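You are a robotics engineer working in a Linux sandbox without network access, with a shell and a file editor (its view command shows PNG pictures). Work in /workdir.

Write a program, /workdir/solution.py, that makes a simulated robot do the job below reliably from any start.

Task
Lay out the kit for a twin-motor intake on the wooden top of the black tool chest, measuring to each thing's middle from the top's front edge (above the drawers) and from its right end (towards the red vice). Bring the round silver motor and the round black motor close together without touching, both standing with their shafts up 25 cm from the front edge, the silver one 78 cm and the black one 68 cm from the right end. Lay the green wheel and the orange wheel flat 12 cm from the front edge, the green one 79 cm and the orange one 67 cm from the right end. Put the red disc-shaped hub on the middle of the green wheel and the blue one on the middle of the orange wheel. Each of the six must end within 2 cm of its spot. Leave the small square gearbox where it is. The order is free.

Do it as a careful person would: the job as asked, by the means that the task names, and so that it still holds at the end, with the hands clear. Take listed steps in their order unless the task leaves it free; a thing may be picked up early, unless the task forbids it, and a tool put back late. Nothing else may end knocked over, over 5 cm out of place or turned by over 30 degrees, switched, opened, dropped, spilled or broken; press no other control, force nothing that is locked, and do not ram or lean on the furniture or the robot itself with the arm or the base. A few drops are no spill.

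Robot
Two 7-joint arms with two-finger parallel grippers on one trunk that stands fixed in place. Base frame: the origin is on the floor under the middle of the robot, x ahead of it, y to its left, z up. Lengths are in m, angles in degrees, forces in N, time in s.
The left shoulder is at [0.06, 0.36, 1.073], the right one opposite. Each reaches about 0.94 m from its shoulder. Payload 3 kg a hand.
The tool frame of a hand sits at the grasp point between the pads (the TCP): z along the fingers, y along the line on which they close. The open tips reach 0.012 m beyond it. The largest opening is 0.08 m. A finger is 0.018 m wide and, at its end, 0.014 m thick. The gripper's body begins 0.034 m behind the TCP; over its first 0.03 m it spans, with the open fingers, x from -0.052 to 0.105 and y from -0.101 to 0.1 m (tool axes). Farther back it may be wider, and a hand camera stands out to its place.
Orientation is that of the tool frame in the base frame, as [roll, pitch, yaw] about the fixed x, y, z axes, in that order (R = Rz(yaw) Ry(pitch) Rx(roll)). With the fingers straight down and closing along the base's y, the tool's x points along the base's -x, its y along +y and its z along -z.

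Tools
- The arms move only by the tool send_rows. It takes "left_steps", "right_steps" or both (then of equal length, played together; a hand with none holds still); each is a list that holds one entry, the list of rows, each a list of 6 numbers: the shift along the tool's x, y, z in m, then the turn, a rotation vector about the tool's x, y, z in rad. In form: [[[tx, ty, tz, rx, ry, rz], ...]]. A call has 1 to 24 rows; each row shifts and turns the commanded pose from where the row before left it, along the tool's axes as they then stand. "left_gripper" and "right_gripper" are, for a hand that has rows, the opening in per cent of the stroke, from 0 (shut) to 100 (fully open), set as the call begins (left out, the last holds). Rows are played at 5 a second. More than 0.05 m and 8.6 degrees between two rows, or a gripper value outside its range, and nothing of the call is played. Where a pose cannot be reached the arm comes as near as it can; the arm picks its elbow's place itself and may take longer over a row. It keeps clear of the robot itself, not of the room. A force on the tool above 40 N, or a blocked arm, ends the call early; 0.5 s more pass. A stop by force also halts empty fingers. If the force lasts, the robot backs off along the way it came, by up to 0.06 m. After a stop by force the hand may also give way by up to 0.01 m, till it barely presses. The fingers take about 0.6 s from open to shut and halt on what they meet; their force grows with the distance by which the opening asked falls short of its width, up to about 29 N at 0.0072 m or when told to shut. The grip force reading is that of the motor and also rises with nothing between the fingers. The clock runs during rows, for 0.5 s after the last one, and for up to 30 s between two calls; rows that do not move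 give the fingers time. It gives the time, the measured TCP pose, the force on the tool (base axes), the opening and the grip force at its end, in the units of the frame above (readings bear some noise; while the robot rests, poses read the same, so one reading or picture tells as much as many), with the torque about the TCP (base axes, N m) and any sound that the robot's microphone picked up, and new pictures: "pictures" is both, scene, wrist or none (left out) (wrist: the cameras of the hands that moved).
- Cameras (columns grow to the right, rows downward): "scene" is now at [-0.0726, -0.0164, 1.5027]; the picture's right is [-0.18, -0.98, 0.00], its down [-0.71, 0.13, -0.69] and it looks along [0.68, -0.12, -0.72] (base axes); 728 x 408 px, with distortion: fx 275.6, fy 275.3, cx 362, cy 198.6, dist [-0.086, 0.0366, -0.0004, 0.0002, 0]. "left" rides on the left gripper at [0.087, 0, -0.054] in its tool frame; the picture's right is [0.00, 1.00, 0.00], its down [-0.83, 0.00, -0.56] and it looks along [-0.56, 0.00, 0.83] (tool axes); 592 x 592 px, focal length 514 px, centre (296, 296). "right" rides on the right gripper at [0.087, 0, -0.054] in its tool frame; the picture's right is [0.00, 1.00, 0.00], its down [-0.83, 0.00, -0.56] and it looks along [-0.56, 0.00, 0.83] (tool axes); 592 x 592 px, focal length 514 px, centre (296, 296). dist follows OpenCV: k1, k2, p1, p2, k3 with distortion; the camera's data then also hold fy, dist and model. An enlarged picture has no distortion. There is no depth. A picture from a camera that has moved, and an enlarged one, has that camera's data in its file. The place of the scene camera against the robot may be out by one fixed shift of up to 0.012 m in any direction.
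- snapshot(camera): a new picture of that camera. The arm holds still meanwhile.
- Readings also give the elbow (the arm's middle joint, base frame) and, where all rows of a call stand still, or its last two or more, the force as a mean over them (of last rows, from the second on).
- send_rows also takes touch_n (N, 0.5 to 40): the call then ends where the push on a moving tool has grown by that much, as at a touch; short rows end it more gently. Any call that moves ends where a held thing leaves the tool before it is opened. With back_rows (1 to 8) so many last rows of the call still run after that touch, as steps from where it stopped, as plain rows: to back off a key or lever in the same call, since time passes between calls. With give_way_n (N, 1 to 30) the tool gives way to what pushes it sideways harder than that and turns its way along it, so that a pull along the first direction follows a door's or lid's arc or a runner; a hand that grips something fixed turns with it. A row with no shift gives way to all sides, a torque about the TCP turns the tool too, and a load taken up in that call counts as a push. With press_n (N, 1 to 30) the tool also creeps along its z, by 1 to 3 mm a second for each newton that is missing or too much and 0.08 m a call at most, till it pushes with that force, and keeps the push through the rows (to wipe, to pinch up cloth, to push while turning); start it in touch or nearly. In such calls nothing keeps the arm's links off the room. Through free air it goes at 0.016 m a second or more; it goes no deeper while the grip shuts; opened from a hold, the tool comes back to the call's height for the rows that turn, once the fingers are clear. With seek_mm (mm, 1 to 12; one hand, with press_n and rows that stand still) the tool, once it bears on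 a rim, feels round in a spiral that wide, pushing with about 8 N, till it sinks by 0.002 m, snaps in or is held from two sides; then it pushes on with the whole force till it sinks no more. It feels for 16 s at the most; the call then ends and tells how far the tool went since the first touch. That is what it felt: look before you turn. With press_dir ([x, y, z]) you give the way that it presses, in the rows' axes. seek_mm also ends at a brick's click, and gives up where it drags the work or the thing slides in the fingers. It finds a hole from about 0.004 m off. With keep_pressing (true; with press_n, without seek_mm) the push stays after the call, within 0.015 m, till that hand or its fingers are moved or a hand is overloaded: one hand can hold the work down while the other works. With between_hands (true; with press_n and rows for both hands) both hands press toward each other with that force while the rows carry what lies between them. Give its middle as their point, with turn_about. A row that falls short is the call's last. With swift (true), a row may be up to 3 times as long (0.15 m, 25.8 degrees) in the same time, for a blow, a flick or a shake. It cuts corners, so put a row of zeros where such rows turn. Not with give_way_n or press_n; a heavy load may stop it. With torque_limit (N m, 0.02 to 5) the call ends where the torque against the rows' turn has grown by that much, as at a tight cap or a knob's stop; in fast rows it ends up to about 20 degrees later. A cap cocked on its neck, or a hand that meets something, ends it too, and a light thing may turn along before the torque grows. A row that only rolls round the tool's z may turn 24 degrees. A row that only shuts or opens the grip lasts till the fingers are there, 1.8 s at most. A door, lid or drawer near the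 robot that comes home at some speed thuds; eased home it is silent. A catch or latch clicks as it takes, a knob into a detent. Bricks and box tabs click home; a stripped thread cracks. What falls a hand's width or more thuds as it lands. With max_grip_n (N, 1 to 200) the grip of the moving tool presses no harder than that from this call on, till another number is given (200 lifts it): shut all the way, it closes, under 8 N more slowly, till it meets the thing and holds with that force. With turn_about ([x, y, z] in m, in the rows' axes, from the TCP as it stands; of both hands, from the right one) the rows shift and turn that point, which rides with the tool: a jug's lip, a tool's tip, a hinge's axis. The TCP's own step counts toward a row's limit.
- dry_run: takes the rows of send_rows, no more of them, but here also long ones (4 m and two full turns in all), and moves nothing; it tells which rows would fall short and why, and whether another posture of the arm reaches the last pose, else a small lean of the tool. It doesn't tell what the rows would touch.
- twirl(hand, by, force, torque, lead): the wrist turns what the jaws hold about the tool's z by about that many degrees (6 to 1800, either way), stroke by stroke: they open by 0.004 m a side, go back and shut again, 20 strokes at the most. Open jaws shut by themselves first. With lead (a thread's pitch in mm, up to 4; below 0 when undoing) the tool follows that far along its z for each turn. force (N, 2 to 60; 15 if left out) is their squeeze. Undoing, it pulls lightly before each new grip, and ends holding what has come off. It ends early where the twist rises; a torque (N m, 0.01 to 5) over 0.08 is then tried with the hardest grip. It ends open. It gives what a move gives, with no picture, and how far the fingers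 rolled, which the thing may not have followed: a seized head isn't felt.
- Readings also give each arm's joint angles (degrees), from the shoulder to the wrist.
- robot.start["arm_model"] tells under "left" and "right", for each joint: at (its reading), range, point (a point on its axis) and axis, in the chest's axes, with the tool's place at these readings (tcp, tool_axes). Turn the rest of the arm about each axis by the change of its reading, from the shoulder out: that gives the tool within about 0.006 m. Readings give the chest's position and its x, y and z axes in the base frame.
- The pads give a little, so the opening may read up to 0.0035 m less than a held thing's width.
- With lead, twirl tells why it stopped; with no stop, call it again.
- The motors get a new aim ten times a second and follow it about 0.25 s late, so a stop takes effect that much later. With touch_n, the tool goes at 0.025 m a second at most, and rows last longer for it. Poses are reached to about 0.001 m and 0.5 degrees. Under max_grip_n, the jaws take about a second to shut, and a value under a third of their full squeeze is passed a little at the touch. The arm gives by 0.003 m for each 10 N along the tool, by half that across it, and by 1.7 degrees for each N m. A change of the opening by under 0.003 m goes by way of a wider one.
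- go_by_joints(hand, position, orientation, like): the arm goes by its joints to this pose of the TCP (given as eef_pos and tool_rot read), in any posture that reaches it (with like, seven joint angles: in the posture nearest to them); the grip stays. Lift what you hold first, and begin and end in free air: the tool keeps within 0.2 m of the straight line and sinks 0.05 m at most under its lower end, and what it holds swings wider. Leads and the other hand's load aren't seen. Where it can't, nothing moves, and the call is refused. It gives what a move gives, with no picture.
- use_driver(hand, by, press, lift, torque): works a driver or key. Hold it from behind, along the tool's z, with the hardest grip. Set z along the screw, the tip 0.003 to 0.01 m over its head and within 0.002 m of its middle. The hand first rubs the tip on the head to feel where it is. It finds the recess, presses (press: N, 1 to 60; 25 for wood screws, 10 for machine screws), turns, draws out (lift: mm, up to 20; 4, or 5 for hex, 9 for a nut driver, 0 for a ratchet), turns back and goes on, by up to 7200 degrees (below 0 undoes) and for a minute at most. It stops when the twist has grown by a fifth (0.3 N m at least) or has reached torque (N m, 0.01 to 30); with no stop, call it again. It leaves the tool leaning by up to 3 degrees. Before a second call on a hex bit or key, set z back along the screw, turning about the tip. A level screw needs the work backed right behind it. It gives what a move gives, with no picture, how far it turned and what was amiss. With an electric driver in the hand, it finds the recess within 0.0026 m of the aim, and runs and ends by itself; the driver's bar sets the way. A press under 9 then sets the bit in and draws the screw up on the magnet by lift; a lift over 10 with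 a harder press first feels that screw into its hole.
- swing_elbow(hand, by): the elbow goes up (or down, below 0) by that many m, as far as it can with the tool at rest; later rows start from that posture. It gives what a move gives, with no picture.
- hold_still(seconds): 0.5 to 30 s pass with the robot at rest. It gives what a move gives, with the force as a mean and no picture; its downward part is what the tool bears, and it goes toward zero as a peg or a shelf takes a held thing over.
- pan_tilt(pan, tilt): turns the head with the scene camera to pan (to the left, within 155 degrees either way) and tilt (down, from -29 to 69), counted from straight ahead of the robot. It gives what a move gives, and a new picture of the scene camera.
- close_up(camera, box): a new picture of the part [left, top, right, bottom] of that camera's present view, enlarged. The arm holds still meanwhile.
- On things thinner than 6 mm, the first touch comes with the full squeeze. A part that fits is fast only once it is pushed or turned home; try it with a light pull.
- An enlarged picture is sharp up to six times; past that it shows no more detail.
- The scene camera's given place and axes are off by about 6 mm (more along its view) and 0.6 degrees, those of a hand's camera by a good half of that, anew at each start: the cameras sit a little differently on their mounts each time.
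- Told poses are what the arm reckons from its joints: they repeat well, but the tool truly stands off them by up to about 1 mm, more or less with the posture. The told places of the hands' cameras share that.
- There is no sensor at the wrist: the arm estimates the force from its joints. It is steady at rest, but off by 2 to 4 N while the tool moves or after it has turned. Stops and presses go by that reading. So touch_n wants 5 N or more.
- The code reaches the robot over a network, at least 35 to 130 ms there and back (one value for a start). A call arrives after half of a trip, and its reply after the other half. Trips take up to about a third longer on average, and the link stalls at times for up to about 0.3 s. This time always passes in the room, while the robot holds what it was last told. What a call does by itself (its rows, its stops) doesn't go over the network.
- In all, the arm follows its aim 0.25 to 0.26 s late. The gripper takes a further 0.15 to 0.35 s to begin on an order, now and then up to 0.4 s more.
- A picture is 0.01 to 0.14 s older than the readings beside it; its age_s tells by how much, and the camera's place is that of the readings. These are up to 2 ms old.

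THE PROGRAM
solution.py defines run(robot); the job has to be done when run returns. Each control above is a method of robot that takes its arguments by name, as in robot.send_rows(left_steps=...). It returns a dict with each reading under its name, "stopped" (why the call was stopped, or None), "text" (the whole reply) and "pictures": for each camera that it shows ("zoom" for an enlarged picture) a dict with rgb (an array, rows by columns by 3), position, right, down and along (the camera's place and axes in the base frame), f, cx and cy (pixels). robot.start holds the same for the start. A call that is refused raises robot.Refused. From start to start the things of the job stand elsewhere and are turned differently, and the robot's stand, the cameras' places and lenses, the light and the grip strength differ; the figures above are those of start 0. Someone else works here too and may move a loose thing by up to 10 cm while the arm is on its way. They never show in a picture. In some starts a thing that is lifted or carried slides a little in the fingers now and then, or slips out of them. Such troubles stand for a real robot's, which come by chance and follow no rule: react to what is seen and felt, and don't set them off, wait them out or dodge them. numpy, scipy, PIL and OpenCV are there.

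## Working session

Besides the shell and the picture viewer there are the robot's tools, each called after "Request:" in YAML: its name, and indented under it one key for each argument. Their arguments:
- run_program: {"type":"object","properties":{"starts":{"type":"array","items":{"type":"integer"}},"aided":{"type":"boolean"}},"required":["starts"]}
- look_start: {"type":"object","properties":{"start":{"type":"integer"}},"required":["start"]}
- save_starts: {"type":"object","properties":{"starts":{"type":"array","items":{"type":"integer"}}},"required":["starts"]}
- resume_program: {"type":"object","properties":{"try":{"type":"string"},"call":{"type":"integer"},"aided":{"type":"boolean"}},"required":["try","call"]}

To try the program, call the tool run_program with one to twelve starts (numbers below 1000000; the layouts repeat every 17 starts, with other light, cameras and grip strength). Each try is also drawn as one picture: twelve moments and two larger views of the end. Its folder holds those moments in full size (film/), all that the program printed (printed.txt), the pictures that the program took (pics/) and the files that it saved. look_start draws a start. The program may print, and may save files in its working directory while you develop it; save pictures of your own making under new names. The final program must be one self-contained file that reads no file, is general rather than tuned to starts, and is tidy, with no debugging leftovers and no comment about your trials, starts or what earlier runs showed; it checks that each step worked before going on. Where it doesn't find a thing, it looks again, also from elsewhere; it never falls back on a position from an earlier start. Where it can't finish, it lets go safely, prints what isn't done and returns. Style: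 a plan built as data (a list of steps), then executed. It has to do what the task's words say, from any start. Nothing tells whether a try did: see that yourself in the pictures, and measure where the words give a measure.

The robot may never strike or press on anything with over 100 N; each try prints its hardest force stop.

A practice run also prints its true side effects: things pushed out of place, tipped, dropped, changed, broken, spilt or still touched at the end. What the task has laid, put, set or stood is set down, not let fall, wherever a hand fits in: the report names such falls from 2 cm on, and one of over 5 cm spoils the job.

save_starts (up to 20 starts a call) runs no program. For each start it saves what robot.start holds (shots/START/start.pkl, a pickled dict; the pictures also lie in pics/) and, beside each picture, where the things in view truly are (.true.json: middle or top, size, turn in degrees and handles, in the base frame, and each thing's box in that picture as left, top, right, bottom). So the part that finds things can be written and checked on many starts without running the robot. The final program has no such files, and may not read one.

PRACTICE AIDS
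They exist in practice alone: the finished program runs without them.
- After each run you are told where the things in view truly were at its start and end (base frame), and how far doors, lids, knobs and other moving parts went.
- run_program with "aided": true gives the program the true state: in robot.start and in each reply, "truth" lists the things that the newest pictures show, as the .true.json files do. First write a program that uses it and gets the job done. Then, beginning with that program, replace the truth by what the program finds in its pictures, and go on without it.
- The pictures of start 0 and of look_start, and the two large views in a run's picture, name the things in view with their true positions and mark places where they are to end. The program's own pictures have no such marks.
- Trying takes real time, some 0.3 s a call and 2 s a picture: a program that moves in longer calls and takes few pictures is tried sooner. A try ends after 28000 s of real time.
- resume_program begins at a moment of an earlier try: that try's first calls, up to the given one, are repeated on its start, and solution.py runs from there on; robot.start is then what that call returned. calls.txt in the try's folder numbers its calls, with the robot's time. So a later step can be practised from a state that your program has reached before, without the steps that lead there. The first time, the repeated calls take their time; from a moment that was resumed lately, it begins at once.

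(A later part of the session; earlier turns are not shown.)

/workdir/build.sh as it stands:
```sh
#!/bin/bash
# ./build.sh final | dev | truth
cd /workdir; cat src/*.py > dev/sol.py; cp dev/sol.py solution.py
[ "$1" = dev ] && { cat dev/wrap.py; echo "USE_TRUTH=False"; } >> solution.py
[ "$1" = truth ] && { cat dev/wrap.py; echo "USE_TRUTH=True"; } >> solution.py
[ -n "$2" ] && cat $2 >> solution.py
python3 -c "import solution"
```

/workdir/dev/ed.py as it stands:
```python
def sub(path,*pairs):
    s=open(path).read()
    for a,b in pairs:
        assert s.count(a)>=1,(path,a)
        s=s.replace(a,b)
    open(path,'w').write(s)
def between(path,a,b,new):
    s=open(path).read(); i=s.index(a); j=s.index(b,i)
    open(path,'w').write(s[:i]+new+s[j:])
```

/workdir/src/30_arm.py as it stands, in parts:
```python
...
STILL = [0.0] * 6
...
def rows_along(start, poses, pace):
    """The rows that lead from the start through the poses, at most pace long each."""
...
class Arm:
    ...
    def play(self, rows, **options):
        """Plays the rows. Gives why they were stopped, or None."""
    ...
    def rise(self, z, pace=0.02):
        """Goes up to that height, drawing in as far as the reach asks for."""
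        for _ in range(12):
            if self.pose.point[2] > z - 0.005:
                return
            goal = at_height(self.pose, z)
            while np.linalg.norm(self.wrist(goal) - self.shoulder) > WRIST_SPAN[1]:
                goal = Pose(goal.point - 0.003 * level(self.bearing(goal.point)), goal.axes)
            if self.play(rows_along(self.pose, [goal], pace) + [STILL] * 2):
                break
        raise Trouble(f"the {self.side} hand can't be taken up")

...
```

Request:
run_program:
  starts: [8,9,12,14,15,17,20,22,23,33,44,68]
  aided: true

```text
start 8: the program ran to its end; ended at 319 s after 172 calls; force stops 0; side effects: none; picture: runs/014_start8/film.png
truly, at the start (base frame, m): motor middle [0.835, 0.14, 1.042], turned 92.0 degrees; tool chest top top [0.85, 0.02, 0.995], turned -90.0 degrees; motor middle [0.853, -0.192, 1.042], turned -174.0 degrees; intake wheel middle [0.781, 0.277, 1.007], turned -143.0 degrees; intake wheel middle [0.742, -0.315, 1.007], turned -122.0 degrees; wheel hub middle [0.659, 0.36, 1.004], turned 57.0 degrees; wheel hub middle [0.608, -0.33, 1.004], turned -31.0 degrees
truly, at the end (base frame, m): motor middle [0.792, 0.059, 1.042], turned 86.0 degrees; tool chest top top [0.85, 0.02, 0.995], turned -90.0 degrees; motor middle [0.793, -0.039, 1.042], turned -162.0 degrees; intake wheel middle [0.662, 0.07, 1.007], turned -162.0 degrees; intake wheel middle [0.661, -0.049, 1.007], turned -99.0 degrees; wheel hub middle [0.661, 0.07, 1.029], turned 31.0 degrees; wheel hub middle [0.662, -0.05, 1.029], turned -7.0 degrees
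truly, parts that move: drill bits drawer slides from 0 (shut) to 408 (open) mm: 0 at the start, 0 to 0 on the way, 0 at the end; screwdrivers drawer slides from 0 (shut) to 408 (open) mm: 0 at the start, 0 to 0 on the way, 0 at the end; wrenches drawer slides from 0 (shut) to 408 (open) mm: 0 at the start, 0 to 0 on the way, 0 at the end
  cal [ 2.5 -0.8  2.8] [-0.11 -0.39  0.24] [0.7806 0.2777 0.9957] misfit 0.17
  cal [-4.2 -2.6  2.6] [-0.1  -0.05 -0.44] [ 0.7423 -0.3159  0.9953] misfit 0.18
  top [ 0.5415 -0.7202  0.9955] 0.04
Done: the silver motor lies 1 mm from its spot
Done: the black motor lies 2 mm from its spot
Done: the green wheel lies 1 mm from its spot
Done: the orange wheel lies 1 mm from its spot
Done: the red hub lies 1 mm from its spot
Done: the blue hub lies 1 mm from its spot
  cpu 14 s, 46 pictures

start 9: the program ran to its end; ended at 364 s after 196 calls; force stops 0; side effects: none; picture: runs/014_start9/film.png
truly, at the start (base frame, m): motor middle [0.846, 0.25, 1.042], turned 128.0 degrees; tool chest top top [0.9, 0.02, 0.995], turned -90.0 degrees; motor middle [0.853, -0.226, 1.042], turned 82.0 degrees; intake wheel middle [0.72, 0.173, 1.007], turned 59.0 degrees; intake wheel middle [0.69, -0.349, 1.007], turned -116.0 degrees; wheel hub middle [0.699, 0.415, 1.004], turned -139.0 degrees; wheel hub middle [0.686, -0.242, 1.004], turned -52.0 degrees
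truly, at the end (base frame, m): motor middle [0.842, 0.061, 1.042], turned 115.0 degrees; tool chest top top [0.9, 0.02, 0.995], turned -90.0 degrees; motor middle [0.841, -0.039, 1.042], turned 97.0 degrees; intake wheel middle [0.713, 0.071, 1.007], turned 51.0 degrees; intake wheel middle [0.712, -0.048, 1.007], turned -92.0 degrees; wheel hub middle [0.713, 0.071, 1.029], turned -168.0 degrees; wheel hub middle [0.713, -0.047, 1.029], turned -40.0 degrees
truly, parts that move: drill bits drawer slides from 0 (shut) to 408 (open) mm: 0 at the start, 0 to 0 on the way, 0 at the end; wrenches drawer slides from 0 (shut) to 408 (open) mm: 0 at the start, 0 to 0 on the way, 0 at the end; screwdrivers drawer slides from 0 (shut) to 408 (open) mm: 0 at the start, 0 to 0 on the way, 0 at the end
  cal [-1.9  2.1  4. ] [ 0.23  0.04 -0.16] [0.7197 0.1743 0.9962] misfit 0.17
  cal [ 2.6 -1.6 -1.7] [-0.14 -0.29  0.17] [ 0.6906 -0.3492  0.9959] misfit 0.23
  top [ 0.5918 -0.7189  0.9961] 0.0
Moving the blue hub: the right hand can't be taken up; looking again
Done: the silver motor lies 2 mm from its spot
Done: the black motor lies 2 mm from its spot
Done: the green wheel lies 2 mm from its spot
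Done: the orange wheel lies 2 mm from its spot
Done: the red hub lies 1 mm from its spot
Done: the blue hub lies 2 mm from its spot
  cpu 19 s, 52 pictures

start 12: the program ran to its end; ended at 338 s after 178 calls; force stops 0; side effects: none; picture: runs/014_start12/film.png
truly, at the start (base frame, m): motor middle [0.813, 0.313, 1.042], turned -3.0 degrees; tool chest top top [0.85, 0.07, 0.995], turned -90.0 degrees; motor middle [0.829, -0.135, 1.042], turned 53.0 degrees; intake wheel middle [0.72, 0.331, 1.007], turned -163.0 degrees; intake wheel middle [0.729, -0.183, 1.007], turned -78.0 degrees; wheel hub middle [0.601, 0.351, 1.004], turned -115.0 degrees; wheel hub middle [0.605, -0.216, 1.004], turned 150.0 degrees
truly, at the end (base frame, m): motor middle [0.789, 0.111, 1.042], turned -18.0 degrees; tool chest top top [0.85, 0.07, 0.995], turned -90.0 degrees; motor middle [0.79, 0.012, 1.042], turned 74.0 degrees; intake wheel middle [0.661, 0.121, 1.007], turned 178.0 degrees; intake wheel middle [0.661, 0.002, 1.007], turned -61.0 degrees; wheel hub middle [0.661, 0.121, 1.029], turned -135.0 degrees; wheel hub middle [0.663, 0.002, 1.029], turned 165.0 degrees
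truly, parts that move: drill bits drawer slides from 0 (shut) to 408 (open) mm: 0 at the start, 0 to 0 on the way, 0 at the end; wrenches drawer slides from 0 (shut) to 408 (open) mm: 0 at the start, 0 to 0 on the way, 0 at the end; screwdrivers drawer slides from 0 (shut) to 408 (open) mm: 0 at the start, 0 to 0 on the way, 0 at the end
  cal [ 1.2  2.4 -5.4] [ 0.25 -0.47 -0.41] [0.7208 0.3302 0.9956] misfit 0.18
  cal [-3.3 -3.8  4.9] [ 0.01 -0.44 -0.05] [ 0.7285 -0.1828  0.9953] misfit 0.23
  top [ 0.5413 -0.6688  0.9955] 0.09
Done: the silver motor lies 1 mm from its spot
Done: the black motor lies 0 mm from its spot
Done: the green wheel lies 2 mm from its spot
Done: the orange wheel lies 2 mm from its spot
Done: the red hub lies 1 mm from its spot
Done: the blue hub lies 2 mm from its spot
  cpu 14 s, 46 pictures

start 14: the program ran to its end; ended at 324 s after 173 calls; force stops 0; side effects: none; picture: runs/014_start14/film.png
truly, at the start (base frame, m): motor middle [0.864, 0.388, 1.042], turned 148.0 degrees; tool chest top top [0.9, 0.07, 0.995], turned -90.0 degrees; motor middle [0.848, -0.133, 1.042], turned -41.0 degrees; intake wheel middle [0.731, 0.237, 1.007], turned 108.0 degrees; intake wheel middle [0.733, -0.102, 1.007], turned 54.0 degrees; wheel hub middle [0.729, 0.36, 1.004], turned -56.0 degrees; wheel hub middle [0.629, -0.323, 1.004], turned 67.0 degrees
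truly, at the end (base frame, m): motor middle [0.845, 0.111, 1.042], turned 128.0 degrees; tool chest top top [0.9, 0.07, 0.995], turned -90.0 degrees; motor middle [0.843, 0.012, 1.042], turned -20.0 degrees; intake wheel middle [0.712, 0.123, 1.007], turned 98.0 degrees; intake wheel middle [0.712, 0.001, 1.007], turned 62.0 degrees; wheel hub middle [0.712, 0.121, 1.029], turned -76.0 degrees; wheel hub middle [0.713, 0.003, 1.029], turned 92.0 degrees
truly, parts that move: drill bits drawer slides from 0 (shut) to 408 (open) mm: 0 at the start, 0 to 0 on the way, 0 at the end; wrenches drawer slides from 0 (shut) to 408 (open) mm: 0 at the start, 0 to 0 on the way, 0 at the end; screwdrivers drawer slides from 0 (shut) to 408 (open) mm: 0 at the start, 0 to 0 on the way, 0 at the end
  cal [1.7 1.6 4.9] [0.15 0.09 0.12] [0.7307 0.2353 0.9959] misfit 0.14
  cal [ 1.3  2.  -4.8] [ 0.11 -0.01  0.27] [ 0.7336 -0.1015  0.996 ] misfit 0.18
  top [ 0.5922 -0.6685  0.9959] -0.03
Done: the silver motor lies 3 mm from its spot
Done: the black motor lies 1 mm from its spot
Done: the green wheel lies 0 mm from its spot
Done: the orange wheel lies 2 mm from its spot
Done: the red hub lies 1 mm from its spot
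Done: the blue hub lies 2 mm from its spot
  cpu 13 s, 46 pictures

start 15: the program ran to its end; ended at 329 s after 171 calls; force stops 0; side effects: none; picture: runs/014_start15/film.png
truly, at the start (base frame, m): motor middle [0.868, 0.229, 1.042], turned 175.0 degrees; tool chest top top [0.85, 0.02, 0.995], turned -90.0 degrees; motor middle [0.84, -0.253, 1.042], turned 91.0 degrees; intake wheel middle [0.756, 0.318, 1.007], turned -95.0 degrees; intake wheel middle [0.73, -0.275, 1.007], turned 0.0 degrees; wheel hub middle [0.572, 0.394, 1.004], turned -153.0 degrees; wheel hub middle [0.773, -0.138, 1.004], turned 122.0 degrees
truly, at the end (base frame, m): motor middle [0.789, 0.063, 1.042], turned 161.0 degrees; tool chest top top [0.85, 0.02, 0.995], turned -90.0 degrees; motor middle [0.79, -0.037, 1.042], turned 118.0 degrees; intake wheel middle [0.661, 0.072, 1.007], turned -117.0 degrees; intake wheel middle [0.66, -0.048, 1.007], turned 20.0 degrees; wheel hub middle [0.663, 0.071, 1.029], turned 177.0 degrees; wheel hub middle [0.661, -0.047, 1.029], turned 131.0 degrees
truly, parts that move: drill bits drawer slides from 0 (shut) to 408 (open) mm: 0 at the start, 0 to 0 on the way, 0 at the end; screwdrivers drawer slides from 0 (shut) to 408 (open) mm: 0 at the start, 0 to 0 on the way, 0 at the end; wrenches drawer slides from 0 (shut) to 408 (open) mm: 0 at the start, 0 to 0 on the way, 0 at the end
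  cal [-1.4 -0.2 -3.1] [-0.06  0.21 -0.03] [0.7567 0.3176 0.9953] misfit 0.15
  cal [1.3 2.8 4. ] [ 0.14 -0.22 -0.55] [ 0.7297 -0.2749  0.9947] misfit 0.22
  top [ 0.5422 -0.7184  0.995 ] 0.15
Done: the silver motor lies 0 mm from its spot
Done: the black motor lies 1 mm from its spot
Done: the green wheel lies 2 mm from its spot
Done: the orange wheel lies 0 mm from its spot
Done: the red hub lies 2 mm from its spot
Done: the blue hub lies 1 mm from its spot
  cpu 14 s, 45 pictures

start 17: the program ran to its end; ended at 312 s after 175 calls; force stops 0; side effects: none; picture: runs/014_start17/film.png
truly, at the start (base frame, m): motor middle [0.85, 0.169, 1.042], turned 0.0 degrees; tool chest top top [0.85, 0.02, 0.995], turned -90.0 degrees; motor middle [0.836, -0.199, 1.042], turned -79.0 degrees; intake wheel middle [0.749, 0.156, 1.007], turned 132.0 degrees; intake wheel middle [0.752, -0.388, 1.007], turned 49.0 degrees; wheel hub middle [0.632, 0.254, 1.004], turned -84.0 degrees; wheel hub middle [0.595, -0.394, 1.004], turned 46.0 degrees; gearbox middle [0.98, 0.049, 1.03], turned 0.0 degrees
truly, at the end (base frame, m): motor middle [0.792, 0.061, 1.042], turned -9.0 degrees; tool chest top top [0.85, 0.02, 0.995], turned -90.0 degrees; motor middle [0.792, -0.039, 1.042], turned -55.0 degrees; intake wheel middle [0.662, 0.071, 1.007], turned 123.0 degrees; intake wheel middle [0.661, -0.049, 1.007], turned 79.0 degrees; wheel hub middle [0.662, 0.071, 1.029], turned -90.0 degrees; wheel hub middle [0.661, -0.049, 1.029], turned 77.0 degrees
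truly, parts that move: drill bits drawer slides from 0 (shut) to 408 (open) mm: 0 at the start, 0 to 0 on the way, 0 at the end; screwdrivers drawer slides from 0 (shut) to 408 (open) mm: 0 at the start, 0 to 0 on the way, 0 at the end; wrenches drawer slides from 0 (shut) to 408 (open) mm: 0 at the start, 0 to 0 on the way, 0 at the end
  cal [-2.1  2.3 -2.8] [-0.35  0.02 -0.66] [0.7485 0.1551 0.995 ] misfit 0.20
  cal [ 0.7 -3.1 -2.1] [ 0.07  0.13 -0.16] [ 0.7524 -0.3879  0.9954] misfit 0.15
  top [ 0.5424 -0.719   0.9952] 0.07
Done: the silver motor lies 1 mm from its spot
Done: the black motor lies 1 mm from its spot
Done: the green wheel lies 1 mm from its spot
Done: the orange wheel lies 2 mm from its spot
Done: the red hub lies 0 mm from its spot
Done: the blue hub lies 1 mm from its spot
  cpu 14 s, 47 pictures

start 20: the program ran to its end; ended at 358 s after 186 calls; force stops 0; side effects: none; picture: runs/014_start20/film.png
truly, at the start (base frame, m): motor middle [0.841, 0.136, 1.042], turned 99.0 degrees; tool chest top top [0.85, 0.02, 0.995], turned -90.0 degrees; motor middle [0.832, -0.197, 1.042], turned 32.0 degrees; intake wheel middle [0.74, 0.214, 1.007], turned 166.0 degrees; intake wheel middle [0.734, -0.313, 1.007], turned -146.0 degrees; wheel hub middle [0.67, 0.379, 1.004], turned -62.0 degrees; wheel hub middle [0.63, -0.427, 1.004], turned 167.0 degrees
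truly, at the end (base frame, m): motor middle [0.794, 0.06, 1.042], turned 93.0 degrees; tool chest top top [0.85, 0.02, 0.995], turned -90.0 degrees; motor middle [0.793, -0.039, 1.042], turned 44.0 degrees; intake wheel middle [0.664, 0.069, 1.007], turned 153.0 degrees; intake wheel middle [0.66, -0.049, 1.007], turned -122.0 degrees; wheel hub middle [0.665, 0.07, 1.029], turned -90.0 degrees; wheel hub middle [0.662, -0.049, 1.029], turned -165.0 degrees
truly, parts that move: drill bits drawer slides from 0 (shut) to 408 (open) mm: 0 at the start, 0 to 0 on the way, 0 at the end; screwdrivers drawer slides from 0 (shut) to 408 (open) mm: 0 at the start, 0 to 0 on the way, 0 at the end; wrenches drawer slides from 0 (shut) to 408 (open) mm: 0 at the start, 0 to 0 on the way, 0 at the end
  cal [ 2.4 -0.8  2.8] [-0.11 -0.15  0.47] [0.7392 0.2149 0.9952] misfit 0.18
  cal [ 4.9 -0.7  2.9] [-0.06  0.12 -0.45] [ 0.7344 -0.314   0.9952] misfit 0.15
  top [ 0.541  -0.7198  0.9952] -0.14
Moving the blue hub: the right hand didn't get there (stopped in row 24 (right hand): the held thing left the tool; the commanded pose is now the measured one); looking again
Done: the silver motor lies 1 mm from its spot
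Done: the black motor lies 3 mm from its spot
Done: the green wheel lies 1 mm from its spot
Done: the orange wheel lies 4 mm from its spot
Done: the red hub lies 1 mm from its spot
Done: the blue hub lies 1 mm from its spot
  cpu 14 s, 47 pictures

start 22: the program ran to its end; ended at 350 s after 184 calls; force stops 0; side effects: none; picture: runs/014_start22/film.png
truly, at the start (base frame, m): motor middle [0.832, 0.295, 1.042], turned 11.0 degrees; tool chest top top [0.9, 0.07, 0.995], turned -90.0 degrees; motor middle [0.829, -0.159, 1.042], turned -92.0 degrees; intake wheel middle [0.725, 0.341, 1.007], turned 163.0 degrees; intake wheel middle [0.712, -0.078, 1.007], turned 74.0 degrees; wheel hub middle [0.621, 0.449, 1.004], turned 79.0 degrees; wheel hub middle [0.643, -0.223, 1.004], turned -120.0 degrees
truly, at the end (base frame, m): motor middle [0.844, 0.111, 1.042], turned -1.0 degrees; tool chest top top [0.9, 0.07, 0.995], turned -90.0 degrees; motor middle [0.842, 0.012, 1.042], turned -62.0 degrees; intake wheel middle [0.712, 0.121, 1.007], turned 144.0 degrees; intake wheel middle [0.712, 0.002, 1.007], turned 80.0 degrees; wheel hub middle [0.711, 0.118, 1.029], turned 51.0 degrees; wheel hub middle [0.714, 0.002, 1.029], turned -105.0 degrees
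truly, parts that move: drill bits drawer slides from 0 (shut) to 408 (open) mm: 0 at the start, 0 to 0 on the way, 0 at the end; wrenches drawer slides from 0 (shut) to 408 (open) mm: 0 at the start, 0 to 0 on the way, 0 at the end; screwdrivers drawer slides from 0 (shut) to 408 (open) mm: 0 at the start, 0 to 0 on the way, 0 at the end
  cal [ 1.  -0.3 -6.1] [-0.06 -0.12  0.21] [0.7246 0.34   0.9962] misfit 0.21
  cal [-2.4  1.9  2.4] [-0.04 -0.31 -0.35] [ 0.7124 -0.0777  0.9956] misfit 0.13
  top [ 0.5927 -0.6689  0.9959] 0.05
Done: the silver motor lies 3 mm from its spot
Done: the black motor lies 1 mm from its spot
Done: the green wheel lies 1 mm from its spot
Done: the orange wheel lies 1 mm from its spot
Done: the red hub lies 2 mm from its spot
Done: the blue hub lies 2 mm from its spot
  cpu 15 s, 50 pictures

start 23: the program ran to its end; ended at 306 s after 169 calls; force stops 0; side effects: none; picture: runs/014_start23/film.png
truly, at the start (base frame, m): motor middle [0.801, 0.338, 1.042], turned -90.0 degrees; tool chest top top [0.85, 0.07, 0.995], turned -90.0 degrees; motor middle [0.805, -0.18, 1.042], turned -96.0 degrees; intake wheel middle [0.66, 0.229, 1.007], turned -10.0 degrees; intake wheel middle [0.657, -0.182, 1.007], turned -75.0 degrees; wheel hub middle [0.658, 0.414, 1.004], turned 133.0 degrees; wheel hub middle [0.691, -0.354, 1.004], turned -168.0 degrees
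truly, at the end (base frame, m): motor middle [0.792, 0.111, 1.042], turned -107.0 degrees; tool chest top top [0.85, 0.07, 0.995], turned -90.0 degrees; motor middle [0.792, 0.012, 1.042], turned -82.0 degrees; intake wheel middle [0.661, 0.121, 1.007], turned -19.0 degrees; intake wheel middle [0.66, 0.002, 1.007], turned -60.0 degrees; wheel hub middle [0.663, 0.121, 1.029], turned 107.0 degrees; wheel hub middle [0.66, 0.003, 1.029], turned -137.0 degrees
truly, parts that move: drill bits drawer slides from 0 (shut) to 408 (open) mm: 0 at the start, 0 to 0 on the way, 0 at the end; wrenches drawer slides from 0 (shut) to 408 (open) mm: 0 at the start, 0 to 0 on the way, 0 at the end; screwdrivers drawer slides from 0 (shut) to 408 (open) mm: 0 at the start, 0 to 0 on the way, 0 at the end
  cal [ 0.4 -0.3 -6.2] [-0.15  0.12 -0.2 ] [0.6606 0.2299 0.9955] misfit 0.21
  cal [-2.8 -2.2 -1.4] [-0.15  0.05  0.18] [ 0.657  -0.1821  0.9949] misfit 0.19
  top [ 0.5408 -0.6685  0.9952] 0.01
Done: the silver motor lies 1 mm from its spot
Done: the black motor lies 2 mm from its spot
Done: the green wheel lies 1 mm from its spot
Done: the orange wheel lies 1 mm from its spot
Done: the red hub lies 1 mm from its spot
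Done: the blue hub lies 1 mm from its spot
  cpu 13 s, 45 pictures

start 33: the program ran to its end; ended at 327 s after 171 calls; force stops 0; side effects: none; picture: runs/014_start33/film.png
truly, at the start (base frame, m): motor middle [0.822, 0.302, 1.042], turned 33.0 degrees; tool chest top top [0.85, 0.02, 0.995], turned -90.0 degrees; motor middle [0.842, -0.197, 1.042], turned 42.0 degrees; intake wheel middle [0.705, 0.303, 1.007], turned -78.0 degrees; intake wheel middle [0.663, -0.195, 1.007], turned -125.0 degrees; wheel hub middle [0.618, 0.397, 1.004], turned -97.0 degrees; wheel hub middle [0.674, -0.409, 1.004], turned 16.0 degrees; gearbox middle [0.924, 0.1, 1.03], turned 0.0 degrees
truly, at the end (base frame, m): motor middle [0.793, 0.061, 1.042], turned 16.0 degrees; tool chest top top [0.85, 0.02, 0.995], turned -90.0 degrees; motor middle [0.792, -0.038, 1.042], turned 66.0 degrees; intake wheel middle [0.661, 0.072, 1.007], turned -99.0 degrees; intake wheel middle [0.662, -0.048, 1.007], turned -113.0 degrees; wheel hub middle [0.663, 0.072, 1.029], turned -127.0 degrees; wheel hub middle [0.661, -0.047, 1.029], turned 48.0 degrees
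truly, parts that move: drill bits drawer slides from 0 (shut) to 408 (open) mm: 0 at the start, 0 to 0 on the way, 0 at the end; wrenches drawer slides from 0 (shut) to 408 (open) mm: 0 at the start, 0 to 0 on the way, 0 at the end; screwdrivers drawer slides from 0 (shut) to 408 (open) mm: 0 at the start, 0 to 0 on the way, 0 at the end
  cal [0.1 2.4 5.2] [-0.23  0.25 -0.02] [0.7047 0.3026 0.996 ] misfit 0.17
  cal [ 1.6 -0.7  2.8] [ 0.36  0.02 -0.03] [ 0.6631 -0.1947  0.9958] misfit 0.19
  top [ 0.5425 -0.7184  0.9959] 0.05
Done: the silver motor lies 2 mm from its spot
Done: the black motor lies 0 mm from its spot
Done: the green wheel lies 1 mm from its spot
Done: the orange wheel lies 0 mm from its spot
Done: the red hub lies 1 mm from its spot
Done: the blue hub lies 1 mm from its spot
  cpu 14 s, 46 pictures

start 44: the program ran to its end; ended at 311 s after 182 calls; force stops 0; side effects: none; picture: runs/014_start44/film.png
truly, at the start (base frame, m): motor middle [0.838, -0.316, 1.042], turned -56.0 degrees; tool chest top top [0.651, -0.551, 0.995], turned -135.0 degrees; motor middle [0.478, -0.684, 1.042], turned 87.0 degrees; intake wheel middle [0.683, -0.287, 1.007], turned -111.0 degrees; intake wheel middle [0.315, -0.633, 1.007], turned -32.0 degrees; wheel hub middle [0.651, -0.173, 1.004], turned 107.0 degrees; wheel hub middle [0.356, -0.521, 1.004], turned -130.0 degrees
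truly, at the end (base frame, m): motor middle [0.638, -0.48, 1.042], turned -70.0 degrees; motor middle [0.568, -0.551, 1.042], turned 116.0 degrees; intake wheel middle [0.554, -0.381, 1.007], turned -120.0 degrees; intake wheel middle [0.469, -0.467, 1.007], turned 12.0 degrees; wheel hub middle [0.555, -0.381, 1.029], turned 85.0 degrees; wheel hub middle [0.47, -0.468, 1.029], turned -116.0 degrees
truly, parts that move: drill bits drawer slides from 0 (shut) to 408 (open) mm: 0 at the start, 0 to 0 on the way, 0 at the end; wrenches drawer slides from 0 (shut) to 408 (open) mm: 0 at the start, 0 to 0 on the way, 0 at the end; screwdrivers drawer slides from 0 (shut) to 408 (open) mm: 0 at the start, 0 to 0 on the way, 0 at the end
  cal [-3.2  2.4  4.8] [-0.44 -0.47  0.03] [ 0.684  -0.2866  0.9938] misfit 0.15
  cal [ 0.6  0.6 -3.8] [ 0.03 -0.18  0.06] [ 0.3145 -0.6331  0.9955] misfit 0.16
  top [-0.0902 -0.8564  0.9947] -44.91
Moving the red hub: the right hand can't be taken up; looking again
Done: the silver motor lies 1 mm from its spot
Done: the black motor lies 0 mm from its spot
Done: the green wheel lies 1 mm from its spot
Done: the orange wheel lies 1 mm from its spot
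Done: the red hub lies 2 mm from its spot
Done: the blue hub lies 2 mm from its spot
  cpu 17 s, 51 pictures

start 68: the program ran to its end; ended at 313 s after 174 calls; force stops 0; side effects: none; picture: runs/014_start68/film.png
truly, at the start (base frame, m): motor middle [0.85, 0.169, 1.042], turned 0.0 degrees; tool chest top top [0.85, 0.02, 0.995], turned -90.0 degrees; motor middle [0.836, -0.199, 1.042], turned -79.0 degrees; intake wheel middle [0.749, 0.156, 1.007], turned 132.0 degrees; intake wheel middle [0.752, -0.388, 1.007], turned 49.0 degrees; wheel hub middle [0.632, 0.254, 1.004], turned -84.0 degrees; wheel hub middle [0.595, -0.394, 1.004], turned 46.0 degrees
truly, at the end (base frame, m): motor middle [0.79, 0.062, 1.042], turned -9.0 degrees; tool chest top top [0.85, 0.02, 0.995], turned -90.0 degrees; motor middle [0.792, -0.038, 1.042], turned -67.0 degrees; intake wheel middle [0.659, 0.072, 1.007], turned 122.0 degrees; intake wheel middle [0.66, -0.048, 1.007], turned 79.0 degrees; wheel hub middle [0.66, 0.073, 1.029], turned -94.0 degrees; wheel hub middle [0.66, -0.048, 1.029], turned 75.0 degrees
truly, parts that move: drill bits drawer slides from 0 (shut) to 408 (open) mm: 0 at the start, 0 to 0 on the way, 0 at the end; screwdrivers drawer slides from 0 (shut) to 408 (open) mm: 0 at the start, 0 to 0 on the way, 0 at the end; wrenches drawer slides from 0 (shut) to 408 (open) mm: 0 at the start, 0 to 0 on the way, 0 at the end
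  cal [-1.3 -2.7  0.5] [ 0.45  0.01 -0.17] [0.7499 0.1565 0.9957] misfit 0.16
  cal [-3.1 -1.5 -4.6] [-0.27  0.45  0.1 ] [ 0.7521 -0.3884  0.9947] misfit 0.19
  top [ 0.5408 -0.7193  0.9952] 0.03
Done: the silver motor lies 2 mm from its spot
Done: the black motor lies 2 mm from its spot
Done: the green wheel lies 2 mm from its spot
Done: the orange wheel lies 1 mm from its spot
Done: the red hub lies 1 mm from its spot
Done: the blue hub lies 0 mm from its spot
  cpu 15 s, 47 pictures
```

```bash
cd /workdir; for s in 9 44; do grep -n -B9 -A12 "rise<let_go.*stopped" runs/014_start$s/trace.txt | sed -E 's/q\[[^]]*\]//' | cut -c1-230; echo; done
```

```text
204-      saw blue hub [0.3, 0.1, 1.1] 1.00
205-163 move<swing<travel<approach<carry<lay r t303.7 [0.686, -0.2417, 1.1362] [179.7, -14.1, 10.5] F[-1.9, 2.8, 0.9] g0.08 0.1   
206-164 move<approach<carry<lay r t308.3 [0.6864, -0.2416, 1.0451] [-179.9, -13.9, 10.5] F[1.5, 0.2, -1.5] g0.08 0.0   
207-165 view<approach<carry<lay snapshot
208-      saw blue hub [-0.3, -0.4, 1.1] 1.00
209-166 set_fingers<grip<carry<lay r t309.8 [0.6864, -0.2417, 1.0452] [-179.9, -13.9, 11.0] F[2.1, -0.6, -1.0] g0.0501 0.0   
210-167 feel_towards<grip<carry<lay r t312.0 [0.6859, -0.2426, 1.0154] [-179.9, -13.9, 10.5] F[0.1, -0.6, 0.4] g0.0501 0.1   
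211-168 set_fingers<grip<carry<lay r t313.4 [0.6857, -0.2426, 1.0159] [-179.9, -13.9, 10.5] F[-0.9, -1.5, 0.6] g0.0269 23.7   
212-169 move<carry<lay r t314.9 [0.6858, -0.2425, 1.0312] [-179.9, -13.9, 10.5] F[-0.1, -0.6, 0.1] g0.0 17.8   
213:170 rise<let_go<carry<lay r t315.7 [0.6856, -0.2425, 1.0314] [-179.9, -13.9, 10.5] F[0.3, -1.2, 1.0] g0.0 17.5  stopped in row 2 (right hand): the held thing left the tool; the comma 
214-171 rise<travel<look_at<locate<lay r t317.9 [0.6852, -0.2428, 1.136] [-179.9, -13.9, 10.5] F[0.6, -1.2, 0.0] g0.0 17.3   
215-172 move<swing<travel<look_at<locate<lay r t319.5 [0.6451, -0.2499, 1.2024] [179.9, -34.2, 10.7] F[-1.4, -2.1, 0.4] g0.0 17.4   
216-173 set_fingers<travel<look_at<locate<lay r t320.9 [0.6452, -0.25, 1.2023] [179.9, -34.2, 10.7] F[-1.6, -1.8, -0.4] g0.08 0.0   
217-174 view<look_at<locate<lay snapshot
218-      saw blue hub [0.1, 0.3, 1.1] 1.00
219-175 move<swing<travel<approach<carry<lay r t323.4 [0.6859, -0.242, 1.1361] [-179.7, -14.2, 34.7] F[0.0, -1.1, -0.2] g0.08 0.0   
220-176 move<approach<carry<lay r t328.0 [0.6863, -0.2412, 1.0464] [179.9, -13.9, 34.7] F[-0.8, -0.4, -0.1] g0.08 0.1   
221-177 view<approach<carry<lay snapshot
222-      saw blue hub [-0.4, -0.3, 1.1] 1.00
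223-178 set_fingers<grip<carry<lay r t329.6 [0.6864, -0.2412, 1.0465] [179.9, -13.9, 34.7] F[-0.9, -0.5, 0.3] g0.0501 0.1   
224-179 feel_towards<grip<carry<lay r t331.8 [0.685, -0.2432, 1.0151] [179.9, -13.8, 34.7] F[1.8, 0.9, -0.5] g0.0501 0.0   
225-180 set_fingers<grip<carry<lay r t332.9 [0.685, -0.2432, 1.0152] [-180.0, -13.9, 34.7] F[0.8, 0.7, -1.6] g0.027 23.7   

162-      saw red hub [-0.7, -0.6, -0.3] 1.00
163-128 move<swing<travel<approach<carry<lay r t210.4 [0.6498, -0.1737, 1.1341] [-179.9, -13.7, 17.7] F[-1.6, -0.6, -1.0] g0.0799 0.1   
164-129 move<approach<carry<lay r t215.1 [0.651, -0.1741, 1.0447] [179.9, -14.3, 17.2] F[0.8, 2.2, 1.5] g0.0799 0.1   
165-130 view<approach<carry<lay snapshot
166-      saw red hub [-1.1, -0.6, -0.3] 1.00
167-131 set_fingers<grip<carry<lay r t216.9 [0.651, -0.174, 1.0449] [-180.0, -14.3, 17.2] F[0.9, 2.4, 1.2] g0.05 0.1   
168-132 feel_towards<grip<carry<lay r t219.2 [0.65, -0.173, 1.0144] [179.6, -13.9, 17.8] F[-0.3, -1.6, -0.2] g0.05 0.1   
169-133 set_fingers<grip<carry<lay r t220.4 [0.65, -0.173, 1.0143] [179.6, -13.9, 17.8] F[0.0, -1.4, -0.2] g0.0266 36.2   
170-134 move<carry<lay r t221.9 [0.6498, -0.174, 1.0295] [-179.7, -14.0, 17.7] F[-0.8, -1.1, 0.1] g0.0 29.1   
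171:135 rise<let_go<carry<lay r t222.7 [0.6497, -0.174, 1.0294] [-179.7, -14.0, 17.7] F[-1.2, -1.5, 0.4] g0.0 28.2  stopped in row 1 (right hand): the held thing left the tool; the comma 
172-136 rise<travel<look_at<locate<lay r t224.9 [0.6494, -0.1745, 1.1349] [-179.7, -14.0, 17.7] F[0.4, -1.7, -0.7] g0.0 28.4   
173-137 move<swing<travel<look_at<locate<lay r t226.5 [0.6099, -0.186, 1.201] [179.9, -34.1, 17.5] F[-0.3, -2.8, 0.0] g0.0 28.1   
174-138 set_fingers<travel<look_at<locate<lay r t227.9 [0.61, -0.186, 1.2011] [179.9, -34.1, 17.5] F[-0.3, -2.7, 0.2] g0.0799 0.0   
175-139 view<look_at<locate<lay snapshot
176-      saw red hub [-0.4, -0.8, -0.3] 1.00
177-140 move<swing<travel<approach<carry<lay r t230.8 [0.65, -0.1738, 1.135] [179.8, -14.1, 41.7] F[-0.2, -2.0, -1.3] g0.0799 0.1   
178-141 move<approach<carry<lay r t235.5 [0.6491, -0.1733, 1.0433] [-179.7, -14.0, 41.6] F[0.1, 0.9, 0.9] g0.0799 0.1   
179-142 view<approach<carry<lay snapshot
180-      saw red hub [-0.7, -1.4, -0.3] 1.00
181-143 set_fingers<grip<carry<lay r t237.3 [0.6491, -0.1733, 1.0434] [-179.7, -14.0, 41.6] F[0.2, 0.9, 1.1] g0.0497 0.1   
182-144 feel_towards<grip<carry<lay r t239.6 [0.6494, -0.1746, 1.0144] [-179.7, -14.0, 41.6] F[0.5, 0.1, -0.4] g0.0497 0.0   
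183-145 set_fingers<grip<carry<lay r t241.3 [0.6489, -0.1744, 1.0144] [179.9, -14.1, 41.2] F[0.8, -0.1, 0.8] g0.0266 37.0   
```

```bash
cd /workdir && python3 - <<'E'
import sys; sys.path.insert(0,'dev')
from ed import *
sub('src/30_arm.py',('''            if self.play(rows_along(self.pose, [goal], pace) + [STILL] * 2):
                break
''','''            stopped = self.play(rows_along(self.pose, [goal], pace) + [STILL] * 2)
            if stopped and "left the tool" not in stopped:
                break
'''))
E
./build.sh final; awk 'length>100{print FILENAME": "FNR": "length}' src/*.py; python3 -m pyflakes solution.py; python3 -m pycodestyle --max-line-length=100 solution.py | head; grep -n "^    def \|^def \|^class " -A1 solution.py | grep -v '"""' | grep -v "^--" | awk -F'[-:]' '{print}' | grep -B1 -v "def \|class " | grep "def \|class "; grep -n -B6 -A12 "left the tool" runs/014_start20/trace.txt | sed -E 's/q\[[^]]*\]//' | cut -c1-200
```

```text
src/40_sight.py: 23: 101
src/45_motors.py: 55: 102
src/50_job.py: 257: 102
src/50_job.py: 292: 101
src/50_job.py: 313: 103
src/50_job.py: 404: 102
src/50_job.py: 408: 101
34:    def radius(self):
38:    def height(self):
99:def unit(vector):
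113:def heading_of(vector):
117:def turned(rotation_vector):
121:def raised(pose, by):
125:def at_height(pose, z):
160:    def z(self):
163:    def point(self, from_right, from_front):
166:    def measure(self, points):
170:    def holds(self, points, margin):
221:    def __init__(self, robot, side, readings):
230:    def pose(self):
236:    def gap(self):
245:    def bearing(self, point):
248:    def wrist(self, pose):
342:    def set_fingers(self, opening):
345:    def view(self):
364:    def __init__(self, picture, error=np.zeros(6), finger_gap=None):
397:    def mask(self, colour):
446:def rings(middle, radii):
543:    def residuals(unknowns):
649:    def __init__(self, robot):
662:    def nearest_arm(self, point):
692:    def look_at(self, target, height, lean=0, turn=0, arm=None):
826:    def shape(self, name):
842:    def survey(self):
865:    def off_spot(self, name):
900:    def over(self, pose):
981:    def grip(self, name, arm, pick):
1112:def run(robot):
192-      saw blue hub [-1.5, -0.6, 0.2] 1.00
193-155 set_fingers<grip<carry<lay r t299.4 [0.6297, -0.4274, 1.0454] [-179.7, -13.5, -6.7] F[-0.6, 1.1, -0.2] g0.05 0.2   
194-156 feel_towards<grip<carry<lay r t301.6 [0.629, -0.428, 1.015] [-180.0, -14.3, -6.7] F[-1.3, -0.8, 1.2] g0.05 0.1   
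195-157 set_fingers<grip<carry<lay r t302.8 [0.6291, -0.4281, 1.0151] [-180.0, -14.3, -6.7] F[-1.3, -1.1, 1.4] g0.0267 20.1   
196-158 move<carry<lay r t304.3 [0.628, -0.4281, 1.0307] [179.9, -13.8, -6.7] F[0.5, -0.6, 0.9] g0.0267 19.6   
197-      TRUE blue hub [0.63, -0.427, 0.995, 0.0] -> [0.629, -0.427, 1.01, 0.0]
198:159 move<carry<lay r t310.1 [0.6546, -0.1333, 1.0546] [179.7, -14.1, 19.7] F[0.7, 0.2, 0.6] g0.0 15.0  stopped in row 24 (right hand): the held thing left the tool; the comm 
199-      TRUE blue hub [0.629, -0.427, 1.01, 0.0] -> [0.653, -0.165, 0.995, 0.0]
200-160 rise<let_go<carry<lay r t312.1 [0.6542, -0.133, 1.0846] [179.7, -14.1, 19.7] F[0.1, 0.7, 0.6] g0.0 15.2   
201-161 rise<let_go<carry<lay r t313.6 [0.6539, -0.1331, 1.1352] [179.7, -14.1, 19.7] F[0.8, -2.0, 0.7] g0.0 14.9   
202-162 move<swing<travel<look_at<locate<lay r t315.2 [0.6159, -0.1485, 1.2017] [-179.8, -34.0, 20.7] F[-0.3, 0.6, 0.2] g0.0 14.3   
203-163 set_fingers<travel<look_at<locate<lay r t316.6 [0.6162, -0.1485, 1.2019] [180.0, -34.3, 20.8] F[-0.2, 0.2, 0.1] g0.0799 0.1   
204-164 view<look_at<locate<lay snapshot
205-      saw orange wheel [1.1, -0.7, 0.2] 1.00; blue hub [0.9, -1.1, 0.2] 1.00
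206-165 move<swing<travel<approach<carry<lay r t319.1 [0.6535, -0.166, 1.1353] [179.9, -14.1, 18.1] F[0.6, -0.3, 1.7] g0.0799 0.0   
207-166 move<approach<carry<lay r t323.6 [0.6537, -0.1662, 1.0444] [179.9, -14.1, 18.0] F[0.5, 0.4, -0.7] g0.0799 0.1   
208-167 view<approach<carry<lay snapshot
209-      saw blue hub [-0.8, -1.0, 0.2] 1.00
210-168 set_fingers<grip<carry<lay r t325.2 [0.6538, -0.1662, 1.0445] [-179.9, -13.6, 18.0] F[0.6, 0.2, -1.2] g0.0498 0.1   
python3.13: No module named pyflakes
python3.13: No module named pycodestyle
```

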